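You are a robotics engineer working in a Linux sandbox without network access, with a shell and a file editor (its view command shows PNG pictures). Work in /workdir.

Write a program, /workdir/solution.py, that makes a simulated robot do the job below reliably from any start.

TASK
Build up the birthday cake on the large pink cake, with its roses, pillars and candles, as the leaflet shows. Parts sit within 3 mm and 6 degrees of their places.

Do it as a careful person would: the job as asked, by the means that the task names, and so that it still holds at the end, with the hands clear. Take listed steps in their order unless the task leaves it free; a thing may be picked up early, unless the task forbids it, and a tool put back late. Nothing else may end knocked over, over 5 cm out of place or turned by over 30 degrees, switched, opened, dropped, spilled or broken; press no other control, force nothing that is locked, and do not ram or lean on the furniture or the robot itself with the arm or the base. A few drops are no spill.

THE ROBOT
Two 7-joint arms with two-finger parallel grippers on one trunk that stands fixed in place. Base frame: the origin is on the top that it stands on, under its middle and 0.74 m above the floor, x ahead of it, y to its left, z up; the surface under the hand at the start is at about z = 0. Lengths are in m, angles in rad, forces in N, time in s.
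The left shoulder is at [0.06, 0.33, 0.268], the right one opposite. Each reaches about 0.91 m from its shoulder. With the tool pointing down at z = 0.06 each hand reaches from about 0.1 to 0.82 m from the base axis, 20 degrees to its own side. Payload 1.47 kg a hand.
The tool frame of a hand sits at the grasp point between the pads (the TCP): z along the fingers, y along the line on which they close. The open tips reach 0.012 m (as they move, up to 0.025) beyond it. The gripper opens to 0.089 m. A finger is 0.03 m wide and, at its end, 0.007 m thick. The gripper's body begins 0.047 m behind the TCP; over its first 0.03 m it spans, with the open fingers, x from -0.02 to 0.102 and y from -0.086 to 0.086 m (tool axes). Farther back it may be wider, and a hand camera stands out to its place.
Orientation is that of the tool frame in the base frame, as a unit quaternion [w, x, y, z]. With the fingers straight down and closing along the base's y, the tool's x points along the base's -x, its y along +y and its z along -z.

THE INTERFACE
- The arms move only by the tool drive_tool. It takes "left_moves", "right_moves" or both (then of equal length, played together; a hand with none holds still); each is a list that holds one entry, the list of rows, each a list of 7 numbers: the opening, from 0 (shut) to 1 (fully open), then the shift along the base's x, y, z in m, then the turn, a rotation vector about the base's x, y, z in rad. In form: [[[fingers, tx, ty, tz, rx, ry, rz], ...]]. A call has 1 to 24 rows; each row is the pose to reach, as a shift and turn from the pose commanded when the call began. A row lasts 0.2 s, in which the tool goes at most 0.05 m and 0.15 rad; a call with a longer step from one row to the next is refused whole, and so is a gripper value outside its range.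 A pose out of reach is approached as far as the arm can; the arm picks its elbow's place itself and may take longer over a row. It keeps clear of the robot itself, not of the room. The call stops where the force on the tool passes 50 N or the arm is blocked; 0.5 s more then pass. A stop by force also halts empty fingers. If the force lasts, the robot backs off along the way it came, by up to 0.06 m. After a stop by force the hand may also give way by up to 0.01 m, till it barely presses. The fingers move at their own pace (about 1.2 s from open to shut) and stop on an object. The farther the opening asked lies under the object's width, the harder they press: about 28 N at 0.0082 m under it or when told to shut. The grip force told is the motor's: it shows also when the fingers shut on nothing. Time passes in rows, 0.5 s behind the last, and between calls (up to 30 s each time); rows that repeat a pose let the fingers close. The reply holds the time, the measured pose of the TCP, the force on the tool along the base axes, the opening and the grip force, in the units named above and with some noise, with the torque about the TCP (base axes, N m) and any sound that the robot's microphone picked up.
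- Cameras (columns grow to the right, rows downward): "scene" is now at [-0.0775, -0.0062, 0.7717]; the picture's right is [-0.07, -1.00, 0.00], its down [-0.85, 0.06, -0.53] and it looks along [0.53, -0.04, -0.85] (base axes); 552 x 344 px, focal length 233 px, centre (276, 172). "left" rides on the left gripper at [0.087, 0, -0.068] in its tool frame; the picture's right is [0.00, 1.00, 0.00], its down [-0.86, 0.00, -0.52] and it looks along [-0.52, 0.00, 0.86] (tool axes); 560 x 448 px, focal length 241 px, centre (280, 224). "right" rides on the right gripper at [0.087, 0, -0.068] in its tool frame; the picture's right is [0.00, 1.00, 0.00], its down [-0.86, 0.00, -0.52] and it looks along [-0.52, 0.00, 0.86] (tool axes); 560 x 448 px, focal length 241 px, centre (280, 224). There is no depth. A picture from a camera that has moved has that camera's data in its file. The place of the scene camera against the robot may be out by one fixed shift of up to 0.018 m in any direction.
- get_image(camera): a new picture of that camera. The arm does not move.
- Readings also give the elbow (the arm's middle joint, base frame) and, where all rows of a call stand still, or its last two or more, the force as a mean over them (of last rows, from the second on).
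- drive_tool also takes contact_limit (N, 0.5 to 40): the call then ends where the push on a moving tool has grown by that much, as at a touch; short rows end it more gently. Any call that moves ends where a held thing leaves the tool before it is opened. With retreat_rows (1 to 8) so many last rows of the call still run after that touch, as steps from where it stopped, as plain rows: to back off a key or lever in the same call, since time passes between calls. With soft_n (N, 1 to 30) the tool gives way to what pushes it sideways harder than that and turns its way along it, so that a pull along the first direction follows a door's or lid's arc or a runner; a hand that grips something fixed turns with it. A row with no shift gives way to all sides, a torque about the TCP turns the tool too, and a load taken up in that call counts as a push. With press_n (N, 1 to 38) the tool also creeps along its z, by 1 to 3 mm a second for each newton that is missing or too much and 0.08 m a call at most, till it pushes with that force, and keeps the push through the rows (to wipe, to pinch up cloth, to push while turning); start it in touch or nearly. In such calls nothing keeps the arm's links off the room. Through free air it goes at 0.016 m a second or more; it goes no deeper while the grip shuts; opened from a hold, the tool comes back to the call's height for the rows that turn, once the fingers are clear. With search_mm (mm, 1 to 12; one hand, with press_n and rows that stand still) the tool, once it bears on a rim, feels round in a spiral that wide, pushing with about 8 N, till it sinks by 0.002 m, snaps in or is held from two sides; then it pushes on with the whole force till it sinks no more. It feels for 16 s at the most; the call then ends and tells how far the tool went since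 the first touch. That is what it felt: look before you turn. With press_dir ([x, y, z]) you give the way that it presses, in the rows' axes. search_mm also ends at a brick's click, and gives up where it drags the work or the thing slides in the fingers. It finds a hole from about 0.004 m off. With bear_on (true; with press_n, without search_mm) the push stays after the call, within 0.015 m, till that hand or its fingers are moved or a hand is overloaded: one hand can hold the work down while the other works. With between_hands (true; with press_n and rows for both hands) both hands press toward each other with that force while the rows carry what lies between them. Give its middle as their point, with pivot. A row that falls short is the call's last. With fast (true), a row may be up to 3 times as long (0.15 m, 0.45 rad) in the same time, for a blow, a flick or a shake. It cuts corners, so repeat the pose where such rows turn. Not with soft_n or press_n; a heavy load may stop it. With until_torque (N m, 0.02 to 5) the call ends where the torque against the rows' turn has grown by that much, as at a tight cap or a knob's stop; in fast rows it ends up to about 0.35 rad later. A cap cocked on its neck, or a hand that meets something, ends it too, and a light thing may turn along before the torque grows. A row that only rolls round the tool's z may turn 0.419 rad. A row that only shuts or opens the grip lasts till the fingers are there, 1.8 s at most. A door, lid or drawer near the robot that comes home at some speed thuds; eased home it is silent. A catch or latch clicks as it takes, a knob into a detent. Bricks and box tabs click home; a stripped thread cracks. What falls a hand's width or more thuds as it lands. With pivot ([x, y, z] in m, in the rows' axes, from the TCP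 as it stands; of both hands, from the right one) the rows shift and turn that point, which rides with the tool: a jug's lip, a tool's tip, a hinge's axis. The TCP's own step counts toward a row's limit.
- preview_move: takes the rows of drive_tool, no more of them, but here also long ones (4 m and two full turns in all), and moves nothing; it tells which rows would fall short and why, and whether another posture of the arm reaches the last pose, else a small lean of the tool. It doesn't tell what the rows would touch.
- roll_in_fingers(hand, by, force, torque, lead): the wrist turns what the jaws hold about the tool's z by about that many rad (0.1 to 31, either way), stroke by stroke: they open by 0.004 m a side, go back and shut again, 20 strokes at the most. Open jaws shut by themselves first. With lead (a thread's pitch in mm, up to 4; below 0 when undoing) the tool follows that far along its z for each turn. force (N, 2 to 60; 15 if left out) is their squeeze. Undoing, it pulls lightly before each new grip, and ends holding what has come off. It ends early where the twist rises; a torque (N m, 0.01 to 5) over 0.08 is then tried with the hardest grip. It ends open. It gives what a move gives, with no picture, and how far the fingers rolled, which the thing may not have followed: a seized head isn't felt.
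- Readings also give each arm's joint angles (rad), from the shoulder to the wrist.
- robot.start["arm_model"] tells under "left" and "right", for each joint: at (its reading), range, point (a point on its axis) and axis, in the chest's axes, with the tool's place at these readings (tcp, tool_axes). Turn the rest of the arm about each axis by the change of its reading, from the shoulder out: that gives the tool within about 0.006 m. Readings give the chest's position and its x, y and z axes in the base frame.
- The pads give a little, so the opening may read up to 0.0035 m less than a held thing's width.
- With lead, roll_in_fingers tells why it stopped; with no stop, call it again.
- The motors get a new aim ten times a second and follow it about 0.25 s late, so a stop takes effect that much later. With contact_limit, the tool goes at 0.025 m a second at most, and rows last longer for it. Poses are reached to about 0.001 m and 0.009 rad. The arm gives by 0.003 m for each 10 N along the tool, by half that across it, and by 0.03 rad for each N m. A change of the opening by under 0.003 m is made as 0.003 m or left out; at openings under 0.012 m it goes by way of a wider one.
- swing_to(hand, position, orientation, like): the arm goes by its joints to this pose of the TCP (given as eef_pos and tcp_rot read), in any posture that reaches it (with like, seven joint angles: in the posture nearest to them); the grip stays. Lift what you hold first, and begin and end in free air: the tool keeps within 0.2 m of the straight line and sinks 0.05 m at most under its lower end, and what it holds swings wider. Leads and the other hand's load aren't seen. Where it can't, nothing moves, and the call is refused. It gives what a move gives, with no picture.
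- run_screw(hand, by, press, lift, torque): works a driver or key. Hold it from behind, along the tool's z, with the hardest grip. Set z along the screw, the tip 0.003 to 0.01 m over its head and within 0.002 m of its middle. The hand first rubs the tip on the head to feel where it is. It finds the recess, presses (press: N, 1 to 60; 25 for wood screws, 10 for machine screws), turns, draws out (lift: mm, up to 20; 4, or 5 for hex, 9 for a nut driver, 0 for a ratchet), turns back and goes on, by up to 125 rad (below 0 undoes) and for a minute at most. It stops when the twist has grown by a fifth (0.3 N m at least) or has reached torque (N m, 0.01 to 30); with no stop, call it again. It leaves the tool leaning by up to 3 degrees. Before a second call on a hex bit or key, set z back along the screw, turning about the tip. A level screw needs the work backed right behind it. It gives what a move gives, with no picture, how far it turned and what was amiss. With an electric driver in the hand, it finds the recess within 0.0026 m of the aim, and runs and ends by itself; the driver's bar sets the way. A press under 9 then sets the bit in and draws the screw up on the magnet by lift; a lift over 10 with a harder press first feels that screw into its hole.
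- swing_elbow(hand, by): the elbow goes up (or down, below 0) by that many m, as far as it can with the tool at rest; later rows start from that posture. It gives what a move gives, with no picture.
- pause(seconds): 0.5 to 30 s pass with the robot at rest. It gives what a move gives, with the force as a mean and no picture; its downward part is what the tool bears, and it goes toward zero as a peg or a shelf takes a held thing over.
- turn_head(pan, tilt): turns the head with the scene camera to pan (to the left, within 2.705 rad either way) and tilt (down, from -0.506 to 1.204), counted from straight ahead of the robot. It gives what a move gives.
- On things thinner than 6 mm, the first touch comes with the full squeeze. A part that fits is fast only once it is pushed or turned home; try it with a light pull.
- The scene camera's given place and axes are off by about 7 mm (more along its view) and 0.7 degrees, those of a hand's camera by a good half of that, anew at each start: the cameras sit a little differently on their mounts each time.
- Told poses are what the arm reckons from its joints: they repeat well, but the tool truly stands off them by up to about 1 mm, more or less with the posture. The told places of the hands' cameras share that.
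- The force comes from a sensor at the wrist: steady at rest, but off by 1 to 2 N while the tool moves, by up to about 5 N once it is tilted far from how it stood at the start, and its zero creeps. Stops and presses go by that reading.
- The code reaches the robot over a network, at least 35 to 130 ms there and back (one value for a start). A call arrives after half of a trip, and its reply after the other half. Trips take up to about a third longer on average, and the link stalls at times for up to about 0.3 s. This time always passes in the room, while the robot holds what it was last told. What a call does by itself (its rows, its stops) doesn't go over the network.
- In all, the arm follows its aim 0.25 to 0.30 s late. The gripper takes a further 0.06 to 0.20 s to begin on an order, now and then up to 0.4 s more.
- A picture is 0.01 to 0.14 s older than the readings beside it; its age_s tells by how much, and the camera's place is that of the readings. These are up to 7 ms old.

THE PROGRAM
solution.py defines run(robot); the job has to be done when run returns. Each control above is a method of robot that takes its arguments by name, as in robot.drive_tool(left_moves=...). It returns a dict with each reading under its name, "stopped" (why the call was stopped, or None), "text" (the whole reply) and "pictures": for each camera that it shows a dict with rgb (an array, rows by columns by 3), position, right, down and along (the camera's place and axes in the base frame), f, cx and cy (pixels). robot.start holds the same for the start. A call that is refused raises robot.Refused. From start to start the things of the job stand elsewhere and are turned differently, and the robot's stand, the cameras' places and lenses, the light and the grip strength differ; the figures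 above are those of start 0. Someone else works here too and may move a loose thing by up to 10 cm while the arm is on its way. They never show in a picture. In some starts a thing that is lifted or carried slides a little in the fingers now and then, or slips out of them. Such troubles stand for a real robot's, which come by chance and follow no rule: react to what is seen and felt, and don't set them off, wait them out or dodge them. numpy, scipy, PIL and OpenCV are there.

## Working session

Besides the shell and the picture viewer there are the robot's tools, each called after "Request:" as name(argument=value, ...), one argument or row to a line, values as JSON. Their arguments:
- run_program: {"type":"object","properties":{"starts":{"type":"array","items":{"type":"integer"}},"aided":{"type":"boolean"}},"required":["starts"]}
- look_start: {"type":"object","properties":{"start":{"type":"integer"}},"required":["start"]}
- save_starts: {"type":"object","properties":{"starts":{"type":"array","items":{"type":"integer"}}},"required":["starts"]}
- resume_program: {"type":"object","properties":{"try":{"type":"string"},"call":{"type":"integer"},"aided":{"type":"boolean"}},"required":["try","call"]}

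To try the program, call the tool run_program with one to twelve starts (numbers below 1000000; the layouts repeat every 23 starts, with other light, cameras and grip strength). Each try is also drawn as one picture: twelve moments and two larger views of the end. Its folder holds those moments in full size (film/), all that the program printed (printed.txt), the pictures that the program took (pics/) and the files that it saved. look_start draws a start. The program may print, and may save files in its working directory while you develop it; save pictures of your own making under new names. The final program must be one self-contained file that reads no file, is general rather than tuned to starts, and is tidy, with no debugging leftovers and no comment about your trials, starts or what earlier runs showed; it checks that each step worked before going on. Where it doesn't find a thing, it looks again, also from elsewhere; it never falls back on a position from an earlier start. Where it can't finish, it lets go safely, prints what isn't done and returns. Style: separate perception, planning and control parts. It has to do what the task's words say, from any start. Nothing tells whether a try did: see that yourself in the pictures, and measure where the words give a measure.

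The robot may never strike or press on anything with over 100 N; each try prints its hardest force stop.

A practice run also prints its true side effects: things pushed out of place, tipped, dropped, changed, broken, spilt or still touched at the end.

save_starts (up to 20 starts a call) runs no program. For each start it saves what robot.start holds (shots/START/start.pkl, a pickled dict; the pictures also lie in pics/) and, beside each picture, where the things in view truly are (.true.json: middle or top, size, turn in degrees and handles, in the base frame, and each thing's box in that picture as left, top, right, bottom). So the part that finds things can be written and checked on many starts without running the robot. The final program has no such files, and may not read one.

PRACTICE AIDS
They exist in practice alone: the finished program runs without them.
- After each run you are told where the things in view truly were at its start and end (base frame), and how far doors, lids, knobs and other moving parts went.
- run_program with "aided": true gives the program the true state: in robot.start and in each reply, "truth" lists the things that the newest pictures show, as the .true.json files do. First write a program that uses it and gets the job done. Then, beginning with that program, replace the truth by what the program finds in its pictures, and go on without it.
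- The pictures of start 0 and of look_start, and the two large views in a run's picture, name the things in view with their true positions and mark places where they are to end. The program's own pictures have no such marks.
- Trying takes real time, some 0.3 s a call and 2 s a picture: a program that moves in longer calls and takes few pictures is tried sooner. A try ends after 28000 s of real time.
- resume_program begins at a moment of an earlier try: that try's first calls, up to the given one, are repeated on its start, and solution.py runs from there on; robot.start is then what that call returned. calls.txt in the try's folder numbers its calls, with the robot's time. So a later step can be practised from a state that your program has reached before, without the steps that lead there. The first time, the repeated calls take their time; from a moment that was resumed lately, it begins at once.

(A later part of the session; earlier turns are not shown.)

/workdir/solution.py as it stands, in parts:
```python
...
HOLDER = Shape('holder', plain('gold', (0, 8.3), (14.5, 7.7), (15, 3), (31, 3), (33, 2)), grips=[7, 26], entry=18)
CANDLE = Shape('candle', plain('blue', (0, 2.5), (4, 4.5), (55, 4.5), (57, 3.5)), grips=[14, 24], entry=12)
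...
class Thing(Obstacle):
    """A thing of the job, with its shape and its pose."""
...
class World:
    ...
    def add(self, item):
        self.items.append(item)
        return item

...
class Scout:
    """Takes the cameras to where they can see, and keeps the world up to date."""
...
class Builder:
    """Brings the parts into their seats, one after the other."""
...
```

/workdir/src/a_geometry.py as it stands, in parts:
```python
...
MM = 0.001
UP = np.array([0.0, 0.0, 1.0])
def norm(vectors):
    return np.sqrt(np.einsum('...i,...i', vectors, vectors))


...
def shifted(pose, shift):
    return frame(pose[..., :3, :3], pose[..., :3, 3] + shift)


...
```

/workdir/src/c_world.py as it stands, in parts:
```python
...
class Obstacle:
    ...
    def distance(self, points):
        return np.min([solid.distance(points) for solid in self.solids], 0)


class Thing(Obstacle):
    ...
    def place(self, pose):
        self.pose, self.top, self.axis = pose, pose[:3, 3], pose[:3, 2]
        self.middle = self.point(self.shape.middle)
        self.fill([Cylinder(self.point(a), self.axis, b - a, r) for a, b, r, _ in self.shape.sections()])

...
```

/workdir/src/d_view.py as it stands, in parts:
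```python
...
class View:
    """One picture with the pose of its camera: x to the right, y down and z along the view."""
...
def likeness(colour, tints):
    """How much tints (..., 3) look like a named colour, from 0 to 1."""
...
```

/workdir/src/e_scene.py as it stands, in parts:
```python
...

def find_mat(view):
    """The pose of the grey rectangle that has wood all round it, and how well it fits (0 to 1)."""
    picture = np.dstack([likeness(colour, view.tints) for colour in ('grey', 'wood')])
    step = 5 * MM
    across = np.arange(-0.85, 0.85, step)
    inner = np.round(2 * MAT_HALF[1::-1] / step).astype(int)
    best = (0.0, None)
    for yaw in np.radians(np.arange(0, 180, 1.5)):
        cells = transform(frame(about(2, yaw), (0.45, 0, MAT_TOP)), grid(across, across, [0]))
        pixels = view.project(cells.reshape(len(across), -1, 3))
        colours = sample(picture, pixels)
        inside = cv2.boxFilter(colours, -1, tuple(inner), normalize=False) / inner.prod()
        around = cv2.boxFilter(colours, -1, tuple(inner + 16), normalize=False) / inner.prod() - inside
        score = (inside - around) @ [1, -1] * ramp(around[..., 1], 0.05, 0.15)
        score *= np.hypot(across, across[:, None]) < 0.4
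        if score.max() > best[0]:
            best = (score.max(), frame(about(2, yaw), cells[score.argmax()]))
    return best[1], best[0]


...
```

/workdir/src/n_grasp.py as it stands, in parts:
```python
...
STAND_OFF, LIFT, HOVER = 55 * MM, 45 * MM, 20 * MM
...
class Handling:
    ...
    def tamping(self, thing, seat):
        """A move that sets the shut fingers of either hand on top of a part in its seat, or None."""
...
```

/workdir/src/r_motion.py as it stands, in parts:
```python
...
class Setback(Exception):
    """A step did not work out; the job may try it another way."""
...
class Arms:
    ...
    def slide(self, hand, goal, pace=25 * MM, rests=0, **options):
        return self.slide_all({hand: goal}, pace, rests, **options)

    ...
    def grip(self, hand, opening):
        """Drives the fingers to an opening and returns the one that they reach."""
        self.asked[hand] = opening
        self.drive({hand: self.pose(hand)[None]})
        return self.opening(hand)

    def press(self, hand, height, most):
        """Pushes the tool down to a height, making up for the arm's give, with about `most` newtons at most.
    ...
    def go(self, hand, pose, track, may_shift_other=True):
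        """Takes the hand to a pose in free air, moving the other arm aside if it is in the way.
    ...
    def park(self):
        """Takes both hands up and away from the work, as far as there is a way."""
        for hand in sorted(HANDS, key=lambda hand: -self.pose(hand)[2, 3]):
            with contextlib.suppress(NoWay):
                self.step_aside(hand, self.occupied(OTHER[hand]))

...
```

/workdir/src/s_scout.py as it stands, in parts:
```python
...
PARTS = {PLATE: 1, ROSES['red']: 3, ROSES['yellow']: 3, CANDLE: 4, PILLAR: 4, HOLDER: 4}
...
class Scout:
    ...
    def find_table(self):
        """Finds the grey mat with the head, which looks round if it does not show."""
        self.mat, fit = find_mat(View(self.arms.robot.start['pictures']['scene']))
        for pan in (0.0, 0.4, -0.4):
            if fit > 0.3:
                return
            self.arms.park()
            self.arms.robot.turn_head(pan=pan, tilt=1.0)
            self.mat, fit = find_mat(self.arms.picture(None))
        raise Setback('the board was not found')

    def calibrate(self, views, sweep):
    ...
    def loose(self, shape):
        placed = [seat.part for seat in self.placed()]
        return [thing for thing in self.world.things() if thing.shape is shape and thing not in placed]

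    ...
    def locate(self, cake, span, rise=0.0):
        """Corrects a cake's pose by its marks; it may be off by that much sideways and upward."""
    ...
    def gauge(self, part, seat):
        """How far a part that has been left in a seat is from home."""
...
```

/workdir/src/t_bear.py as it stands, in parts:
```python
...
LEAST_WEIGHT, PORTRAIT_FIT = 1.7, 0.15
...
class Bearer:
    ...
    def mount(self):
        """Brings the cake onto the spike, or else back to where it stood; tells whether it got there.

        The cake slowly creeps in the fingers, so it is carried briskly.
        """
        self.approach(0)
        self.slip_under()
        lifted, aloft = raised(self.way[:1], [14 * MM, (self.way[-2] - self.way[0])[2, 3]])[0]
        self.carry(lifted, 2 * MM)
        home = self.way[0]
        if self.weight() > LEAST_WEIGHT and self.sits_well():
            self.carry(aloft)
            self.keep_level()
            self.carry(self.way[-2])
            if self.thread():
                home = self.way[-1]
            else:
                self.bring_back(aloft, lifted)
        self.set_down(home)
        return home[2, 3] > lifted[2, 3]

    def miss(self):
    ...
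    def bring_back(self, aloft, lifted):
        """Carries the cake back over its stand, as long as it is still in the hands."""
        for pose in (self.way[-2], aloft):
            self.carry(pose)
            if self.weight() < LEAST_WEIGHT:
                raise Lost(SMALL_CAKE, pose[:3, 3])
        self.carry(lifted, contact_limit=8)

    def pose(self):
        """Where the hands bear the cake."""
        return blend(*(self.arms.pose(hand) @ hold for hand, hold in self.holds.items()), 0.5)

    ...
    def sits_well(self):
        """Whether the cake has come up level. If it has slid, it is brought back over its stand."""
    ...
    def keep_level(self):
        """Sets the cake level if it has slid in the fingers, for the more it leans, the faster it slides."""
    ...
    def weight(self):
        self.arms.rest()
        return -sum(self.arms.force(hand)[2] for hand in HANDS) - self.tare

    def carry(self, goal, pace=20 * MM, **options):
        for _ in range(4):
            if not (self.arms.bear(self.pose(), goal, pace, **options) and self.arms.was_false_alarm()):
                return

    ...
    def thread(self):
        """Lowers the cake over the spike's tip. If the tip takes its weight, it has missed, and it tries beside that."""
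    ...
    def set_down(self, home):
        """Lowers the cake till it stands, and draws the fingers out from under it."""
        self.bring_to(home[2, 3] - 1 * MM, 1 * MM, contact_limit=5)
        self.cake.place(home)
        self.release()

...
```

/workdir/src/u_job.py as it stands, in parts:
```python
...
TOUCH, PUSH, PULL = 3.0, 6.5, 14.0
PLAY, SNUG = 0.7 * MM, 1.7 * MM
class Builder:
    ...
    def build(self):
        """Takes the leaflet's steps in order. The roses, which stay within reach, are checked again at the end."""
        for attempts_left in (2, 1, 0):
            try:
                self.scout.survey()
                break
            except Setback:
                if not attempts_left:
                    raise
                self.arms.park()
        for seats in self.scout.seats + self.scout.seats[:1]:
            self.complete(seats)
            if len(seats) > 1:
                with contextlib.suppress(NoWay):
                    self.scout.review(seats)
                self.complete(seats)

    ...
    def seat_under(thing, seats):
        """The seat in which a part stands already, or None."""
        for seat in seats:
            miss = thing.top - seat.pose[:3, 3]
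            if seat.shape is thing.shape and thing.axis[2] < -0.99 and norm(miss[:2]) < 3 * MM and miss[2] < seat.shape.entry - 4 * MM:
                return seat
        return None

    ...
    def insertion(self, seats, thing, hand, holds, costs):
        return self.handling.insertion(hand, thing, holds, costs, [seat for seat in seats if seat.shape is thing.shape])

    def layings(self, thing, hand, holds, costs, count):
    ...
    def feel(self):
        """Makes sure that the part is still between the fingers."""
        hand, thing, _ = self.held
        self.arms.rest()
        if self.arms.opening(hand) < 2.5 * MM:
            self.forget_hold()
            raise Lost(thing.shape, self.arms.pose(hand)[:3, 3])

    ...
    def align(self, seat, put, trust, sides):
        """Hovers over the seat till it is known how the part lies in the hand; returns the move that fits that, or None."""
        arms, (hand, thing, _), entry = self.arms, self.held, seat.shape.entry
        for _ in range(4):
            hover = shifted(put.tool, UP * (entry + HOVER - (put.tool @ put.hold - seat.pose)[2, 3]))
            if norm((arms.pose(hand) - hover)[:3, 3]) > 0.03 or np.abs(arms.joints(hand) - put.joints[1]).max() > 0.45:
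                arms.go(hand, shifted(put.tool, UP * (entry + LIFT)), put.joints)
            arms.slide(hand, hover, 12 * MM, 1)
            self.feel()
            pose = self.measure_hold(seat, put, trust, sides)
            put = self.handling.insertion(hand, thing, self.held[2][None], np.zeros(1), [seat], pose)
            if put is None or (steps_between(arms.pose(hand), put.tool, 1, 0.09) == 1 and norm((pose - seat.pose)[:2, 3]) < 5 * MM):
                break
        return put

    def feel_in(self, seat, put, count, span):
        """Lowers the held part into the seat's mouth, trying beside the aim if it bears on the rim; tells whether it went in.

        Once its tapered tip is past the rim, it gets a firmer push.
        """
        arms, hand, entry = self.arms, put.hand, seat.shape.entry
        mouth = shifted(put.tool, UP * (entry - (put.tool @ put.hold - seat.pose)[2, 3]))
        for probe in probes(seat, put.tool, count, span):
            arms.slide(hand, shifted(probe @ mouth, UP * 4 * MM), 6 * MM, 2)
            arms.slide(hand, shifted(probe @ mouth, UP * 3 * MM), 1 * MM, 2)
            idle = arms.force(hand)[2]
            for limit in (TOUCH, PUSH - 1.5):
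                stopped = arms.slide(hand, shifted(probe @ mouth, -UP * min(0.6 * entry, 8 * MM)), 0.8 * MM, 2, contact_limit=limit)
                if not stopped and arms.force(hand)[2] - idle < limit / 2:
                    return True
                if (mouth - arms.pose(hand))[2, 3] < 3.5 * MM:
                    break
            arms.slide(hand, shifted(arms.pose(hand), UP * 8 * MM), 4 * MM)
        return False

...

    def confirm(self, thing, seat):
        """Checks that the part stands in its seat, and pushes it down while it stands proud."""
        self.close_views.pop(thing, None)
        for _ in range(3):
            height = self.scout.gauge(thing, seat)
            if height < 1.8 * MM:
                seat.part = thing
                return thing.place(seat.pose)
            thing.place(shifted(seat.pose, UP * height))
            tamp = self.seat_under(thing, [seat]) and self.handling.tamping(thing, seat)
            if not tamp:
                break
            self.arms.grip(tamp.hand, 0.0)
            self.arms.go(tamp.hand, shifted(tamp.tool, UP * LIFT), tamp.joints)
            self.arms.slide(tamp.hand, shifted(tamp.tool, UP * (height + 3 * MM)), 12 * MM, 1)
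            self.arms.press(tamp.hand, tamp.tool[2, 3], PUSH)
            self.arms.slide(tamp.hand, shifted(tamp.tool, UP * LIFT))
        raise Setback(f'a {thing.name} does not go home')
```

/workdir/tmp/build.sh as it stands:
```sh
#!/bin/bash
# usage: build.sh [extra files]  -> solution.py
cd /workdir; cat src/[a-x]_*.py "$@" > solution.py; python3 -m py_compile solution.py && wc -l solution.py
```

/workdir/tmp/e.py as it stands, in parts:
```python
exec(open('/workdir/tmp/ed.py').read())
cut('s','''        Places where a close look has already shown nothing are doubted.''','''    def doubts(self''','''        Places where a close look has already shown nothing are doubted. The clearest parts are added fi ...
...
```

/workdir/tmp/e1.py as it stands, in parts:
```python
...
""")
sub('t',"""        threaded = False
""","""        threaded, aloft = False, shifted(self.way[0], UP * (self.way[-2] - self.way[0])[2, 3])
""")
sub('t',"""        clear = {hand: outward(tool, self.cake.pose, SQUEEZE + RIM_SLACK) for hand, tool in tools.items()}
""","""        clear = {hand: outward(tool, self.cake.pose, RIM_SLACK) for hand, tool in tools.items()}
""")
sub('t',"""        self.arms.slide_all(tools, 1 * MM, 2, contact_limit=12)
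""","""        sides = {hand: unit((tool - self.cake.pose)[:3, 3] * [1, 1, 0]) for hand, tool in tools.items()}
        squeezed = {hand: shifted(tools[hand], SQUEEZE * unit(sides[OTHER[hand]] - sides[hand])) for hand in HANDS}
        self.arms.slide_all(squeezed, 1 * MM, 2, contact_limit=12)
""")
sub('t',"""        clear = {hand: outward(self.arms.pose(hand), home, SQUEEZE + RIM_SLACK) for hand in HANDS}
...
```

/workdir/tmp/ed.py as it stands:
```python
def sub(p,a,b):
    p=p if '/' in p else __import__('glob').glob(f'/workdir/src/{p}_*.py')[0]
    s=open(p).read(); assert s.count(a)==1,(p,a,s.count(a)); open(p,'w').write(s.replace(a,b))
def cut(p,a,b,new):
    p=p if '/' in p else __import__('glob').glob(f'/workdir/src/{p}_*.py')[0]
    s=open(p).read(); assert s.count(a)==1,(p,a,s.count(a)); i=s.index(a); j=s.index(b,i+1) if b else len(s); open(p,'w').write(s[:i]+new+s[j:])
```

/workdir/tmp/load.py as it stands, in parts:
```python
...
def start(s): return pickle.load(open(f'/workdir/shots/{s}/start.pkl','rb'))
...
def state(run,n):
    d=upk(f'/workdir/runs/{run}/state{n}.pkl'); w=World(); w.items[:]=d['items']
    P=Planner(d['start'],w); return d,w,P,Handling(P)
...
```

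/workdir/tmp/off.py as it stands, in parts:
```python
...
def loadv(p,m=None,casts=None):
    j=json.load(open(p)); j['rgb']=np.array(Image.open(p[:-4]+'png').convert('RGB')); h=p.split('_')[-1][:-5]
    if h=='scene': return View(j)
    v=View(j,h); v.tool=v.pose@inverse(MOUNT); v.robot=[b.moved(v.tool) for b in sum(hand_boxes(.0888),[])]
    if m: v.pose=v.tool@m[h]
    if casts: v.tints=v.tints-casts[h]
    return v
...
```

```bash
cd /workdir; cp -r src tmp/src_bak9; cat tmp/ed.py; python3 - <<'E'
exec(open('/workdir/tmp/ed.py').read())
# A: the mat under any colour cast
sub('e','''def find_mat(view):
    """The pose of the grey rectangle that has wood all round it, and how well it fits (0 to 1)."""
    picture = np.dstack([likeness(colour, view.tints) for colour in ('grey', 'wood')])
''','''def find_mat(view):
    """The pose of the grey rectangle that has wood all round it, and how well it fits (0 to 1).

    The camera's colour cast is not known, so several are tried.
    """
    found = []
    for cast in (0.03, 0.08, -0.02, 0.13, -0.07):
        found.append(match_mat(view, view.tints - np.array([0, cast, -cast], np.float32)))
        if found[-1][1] > 0.45:
            break
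    return max(found, key=lambda entry: entry[1])


def match_mat(view, tints):
    picture = np.dstack([likeness(colour, tints) for colour in ('grey', 'wood')])
''')
sub('s','''        self.mat, fit = find_mat(View(self.arms.robot.start['pictures']['scene']))
        for pan in (0.0, 0.4, -0.4):
            if fit > 0.3:
                return
            self.arms.park()
            self.arms.robot.turn_head(pan=pan, tilt=1.0)
            self.mat, fit = find_mat(self.arms.picture(None))
        raise Setback('the board was not found')
''','''        found = [find_mat(View(self.arms.robot.start['pictures']['scene']))]
        for pan in (0.0, 0.4, -0.4):
            if found[-1][1] > 0.38:
                break
            self.arms.park()
            self.arms.robot.turn_head(pan=pan, tilt=1.0)
            found.append(find_mat(self.arms.picture(None)))
        self.mat, fit = max(found, key=lambda entry: entry[1])
        if fit < 0.15:
            raise Setback('the board was not found')
''')
# C: the small cake
sub('t','''        home = self.way[0]
        if self.weight() > LEAST_WEIGHT and self.sits_well():
            self.carry(aloft)
            self.keep_level()
            self.carry(self.way[-2])
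            if self.thread():
                home = self.way[-1]
            else:
                self.bring_back(aloft, lifted)
        self.set_down(home)
        return home[2, 3] > lifted[2, 3]
''','''        threaded = False
        if self.weight() > LEAST_WEIGHT and self.sits_well():
            self.carry(aloft)
            self.keep_level()
            self.carry(self.way[-2])
            threaded = self.thread()
            if not threaded:
                self.bring_back(aloft, lifted)
        self.set_down(self.way[-1 if threaded else 0])
        return threaded
''')
sub('u','''        for attempts_left in (2, 1, 0):
            scout.locate(small, 8 * MM, 12 * MM)
            if norm(small.top - seat.pose[:3, 3]) > 4 * MM:
                raise Setback('the small cake does not sit on the plate')
            if bearer.miss() < SNUG or not attempts_left:
                break
''','''        for tolerance in SNUG * np.array([1, 1.2, 1.5, 1.8, np.inf]):
            scout.locate(small, 8 * MM, 12 * MM)
            miss = small.top - seat.pose[:3, 3]
            if max(norm(miss[:2]), miss[2]) > 6 * MM:
                raise Setback('the small cake does not sit on the plate')
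            small.place(shifted(small.pose, -UP * miss[2]))
            if bearer.miss() < tolerance:
                break
''')
# B: filled seats, tamping, guarded descents
sub('u','''        return self.handling.insertion(hand, thing, holds, costs, [seat for seat in seats if seat.shape is thing.shape])
''','''        vacant = [seat for seat in seats if seat.shape is thing.shape and not self.is_barred(seat, thing)]
        return self.handling.insertion(hand, thing, holds, costs, vacant) if vacant else None

    def is_barred(self, seat, thing):
        """Whether another loose part stands in the seat or lies over it."""
        way_in = seat.mouth + np.outer([3 * MM, 12 * MM], UP)
        others = [other for shape in PARTS for other in self.scout.loose(shape) if other is not thing]
        return any(other.distance(way_in).min() < 3 * MM for other in others)
''')
sub('u','''            arms.slide(hand, hover, 12 * MM, 1)
            self.feel()
''','''            if arms.slide(hand, hover, 4 * MM, 1, contact_limit=PUSH):
                return None
            self.feel()
''')
sub('u','''            arms.slide(hand, shifted(probe @ mouth, UP * 4 * MM), 6 * MM, 2)
''','''            if arms.slide(hand, shifted(probe @ mouth, UP * 4 * MM), 3 * MM, 2, contact_limit=PUSH):
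                return False
''')
cut('u','''    def confirm(self, thing, seat):''','''        raise Setback(f'a {thing.name} does not go home')''','''    def confirm(self, thing, seat):
        """Checks that the part stands in its seat, and pushes it down while it stands proud."""
        self.close_views.pop(thing, None)
        for _ in range(3):
            height = self.scout.gauge(thing, seat)
            thing.place(shifted(seat.pose, UP * height))
            if height < 1.8 * MM or self.tamp(thing, seat, height) < 1.2 * MM:
                seat.part = thing
                return thing.place(seat.pose)
''')
E
sed -n '/def confirm/,$p' src/u_job.py
```

```text
def sub(p,a,b):
    p=p if '/' in p else __import__('glob').glob(f'/workdir/src/{p}_*.py')[0]
    s=open(p).read(); assert s.count(a)==1,(p,a,s.count(a)); open(p,'w').write(s.replace(a,b))
def cut(p,a,b,new):
    p=p if '/' in p else __import__('glob').glob(f'/workdir/src/{p}_*.py')[0]
    s=open(p).read(); assert s.count(a)==1,(p,a,s.count(a)); i=s.index(a); j=s.index(b,i+1) if b else len(s); open(p,'w').write(s[:i]+new+s[j:])
    def confirm(self, thing, seat):
        """Checks that the part stands in its seat, and pushes it down while it stands proud."""
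        self.close_views.pop(thing, None)
        for _ in range(3):
            height = self.scout.gauge(thing, seat)
            thing.place(shifted(seat.pose, UP * height))
            if height < 1.8 * MM or self.tamp(thing, seat, height) < 1.2 * MM:
                seat.part = thing
                return thing.place(seat.pose)
        raise Setback(f'a {thing.name} does not go home')
```

```bash
cd /workdir; python3 - <<'E'
exec(open('/workdir/tmp/ed.py').read())
sub('u','''        raise Setback(f'a {thing.name} does not go home')
''','''        raise Setback(f'a {thing.name} does not go home')

    def tamp(self, thing, seat, height):
        """Pushes on a proud part with the shut fingers; returns how far from home they feel it to end."""
        arms, move = self.arms, self.seat_under(thing, [seat]) and self.handling.tamping(thing, seat)
        if not move:
            raise Setback(f'a {thing.name} cannot be pushed home')
        arms.grip(move.hand, 0.0)
        arms.go(move.hand, shifted(move.tool, UP * LIFT), move.joints)
        arms.slide(move.hand, shifted(move.tool, UP * (height + 4 * MM)), 4 * MM, 1, contact_limit=PUSH)
        short = arms.press(move.hand, move.tool[2, 3], PUSH)
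        arms.slide(move.hand, shifted(move.tool, UP * LIFT))
        return short
''')
sub('u','''3 * MM, 2, contact_limit=PUSH):
                return False
''','''3 * MM, 2, contact_limit=PUSH):
                arms.slide(hand, shifted(arms.pose(hand), UP * 12 * MM), 4 * MM)
                return False
''')
E
cat > tmp/t115.py <<'E'
exec(open('/workdir/tmp/off.py').read())
for r in ('041_start158','041_start174'):
    t=time.time(); m,f=find_mat(loadv(f'/workdir/runs/{r}/pics/000_scene.json')); print(r,m[:2,3],f,time.time()-t)
E
python3 tmp/t115.py; sed -n 60,108p src/f_cakes.py; cat src/z_run.py
```

```text
041_start158 [ 0.4277 -0.0419] 0.5395019046843998 2.3437607288360596
041_start174 [ 0.4006 -0.0647] 0.5950811662560272 1.1567325592041016
        seen = view.sees(rings[1, score.argmax()]).mean()
        clear.append(score.max() > 0.38 and seen > 0.85 and np.abs(shift).max() < 0.85 * span)
    return np.array(places), np.array(clear)


def first_hole_is_red(views, pose):
    """Whether the red rings lie round the large cake's even holes, and the yellow ones round the odd."""
    rings = transform(pose, BIG_CAKE.holes[:6, None] + 7.3 * MM * circle(20))
    blue = pooled(views, [view.tints[..., 2] for view in views], rings).mean(1)
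    return blue[::2].sum() > blue[1::2].sum()


def nudge(values):
    """A small motion from a shift and a rotation vector."""
    return frame(rotation(values[..., 3:]), values[..., :3])


def calibrate(views, top):
    """Finds the large cake's pose and both cameras' mounts together, from the holes seen in the views.

    Returns the pose, the mounts and the share of the sightings that agree with them.
    """
    start, fit = max((match_holes([view], BIG_CAKE, upright(top), 25 * MM, np.radians(np.arange(0, 180, 1.5)))
                      for view in views), key=lambda found: found[1])
    sightings = []
    for view in views:
        pose, fit = match_holes([view], BIG_CAKE, start, 25 * MM, np.radians(np.arange(-3, 3.1, 0.75)))
        places, clear = spot_holes(view, BIG_CAKE, pose)
        if clear.sum() >= 5:
            sightings.append((view, BIG_CAKE.holes[clear], view.rays(view.project(places[clear])) @ view.pose[:3, :3]))

    def unpack(values):
        mounts = {hand: MOUNT @ nudge(values[6 * i:6 * i + 6]) for i, hand in enumerate(HANDS)}
        return start @ frame(about(2, values[15]), values[12:15]), mounts

    def errors(values):
        pose, mounts = unpack(values)
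        found = [values[:12] / np.tile([3 * MM] * 3 + [0.012] * 3, 2), values[14:15] / (0.3 * MM)]
        for view, holes, rays in sightings:
            local = transform(inverse(view.tool @ mounts[view.hand]) @ pose, holes)
            found.append((local - rays * norm(local)[:, None]).ravel() / (0.7 * MM))
        return np.concatenate(found)

    fitted = optimize.least_squares(errors, np.zeros(16), loss='soft_l1', x_scale=1e-3)
    agreeing = norm(fitted.fun[13:].reshape(-1, 3)) < 2.5
    counts = [sum(view.hand == hand for view, _, _ in sightings) for hand in HANDS]
    return *unpack(fitted.x), agreeing.mean() if min(counts) >= 3 else 0.0


def run(robot):
    builder = Builder(robot)
    try:
        builder.build()
    except Exception as error:
        print(f'Stopped: {error}.')
    builder.finish()
    undone = builder.undone()
    print('Not in place: ' + ', '.join(undone) + '.' if undone else 'The cake is built.')
```

```bash
cd /workdir; bash tmp/build.sh src/z_run.py; python3 -m pyflakes solution.py 2>&1 | head; python3 -c "import ast;ast.parse(open('solution.py').read())"; cat > tmp/t116.py <<'E'
exec(open('/workdir/tmp/load.py').read())
d,w,P,H=state('019_start14',551); sc=d['scout']
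B=Builder.__new__(Builder); B.world,B.planner,B.handling=w,P,H
S=Scout.__new__(Scout); S.__dict__.update(sc); S.world=w; B.scout=S
for step in S.seats: print([(s.shape.name,bool(s.part),B.is_barred(s,None)) for s in step])
seat=S.seats[4][0]; t=w.add(Thing(HOLDER,seat.pose)); print([B.is_barred(s,None) for s in S.seats[4]],B.is_barred(seat,t))
seat=S.seats[1][0]; p=seat.part; seat.part=None; print([B.is_barred(s,None) for s in S.seats[1]])
seat.part=p
for s,h in zip(S.seats[4],S.loose(HOLDER)[::-1]): h.place(s.pose); s.part=h
print([B.is_barred(s,None) for s in S.seats[5]])
c=S.loose(CANDLE)[0]; c.place(S.seats[5][1].pose); print([B.is_barred(s,None) for s in S.seats[5]])
E
python3 tmp/t116.py; cp solution.py tmp/final_v5.py
```

```text
2948 solution.py
python3.13: No module named pyflakes
[('red rose', True, False), ('yellow rose', True, False), ('red rose', True, False), ('yellow rose', True, False), ('red rose', True, False), ('yellow rose', True, False)]
[('pillar', True, False), ('pillar', True, False), ('pillar', True, False), ('pillar', True, False)]
[('plate', True, False)]
[('small cake', True, False)]
[('holder', False, False), ('holder', False, False), ('holder', False, False), ('holder', False, False)]
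[('candle', False, False), ('candle', False, False), ('candle', False, False), ('candle', False, False)]
[True, False, False, False] False
[True, False, False, False]
[False, False, False, False]
[False, True, False, False]
```

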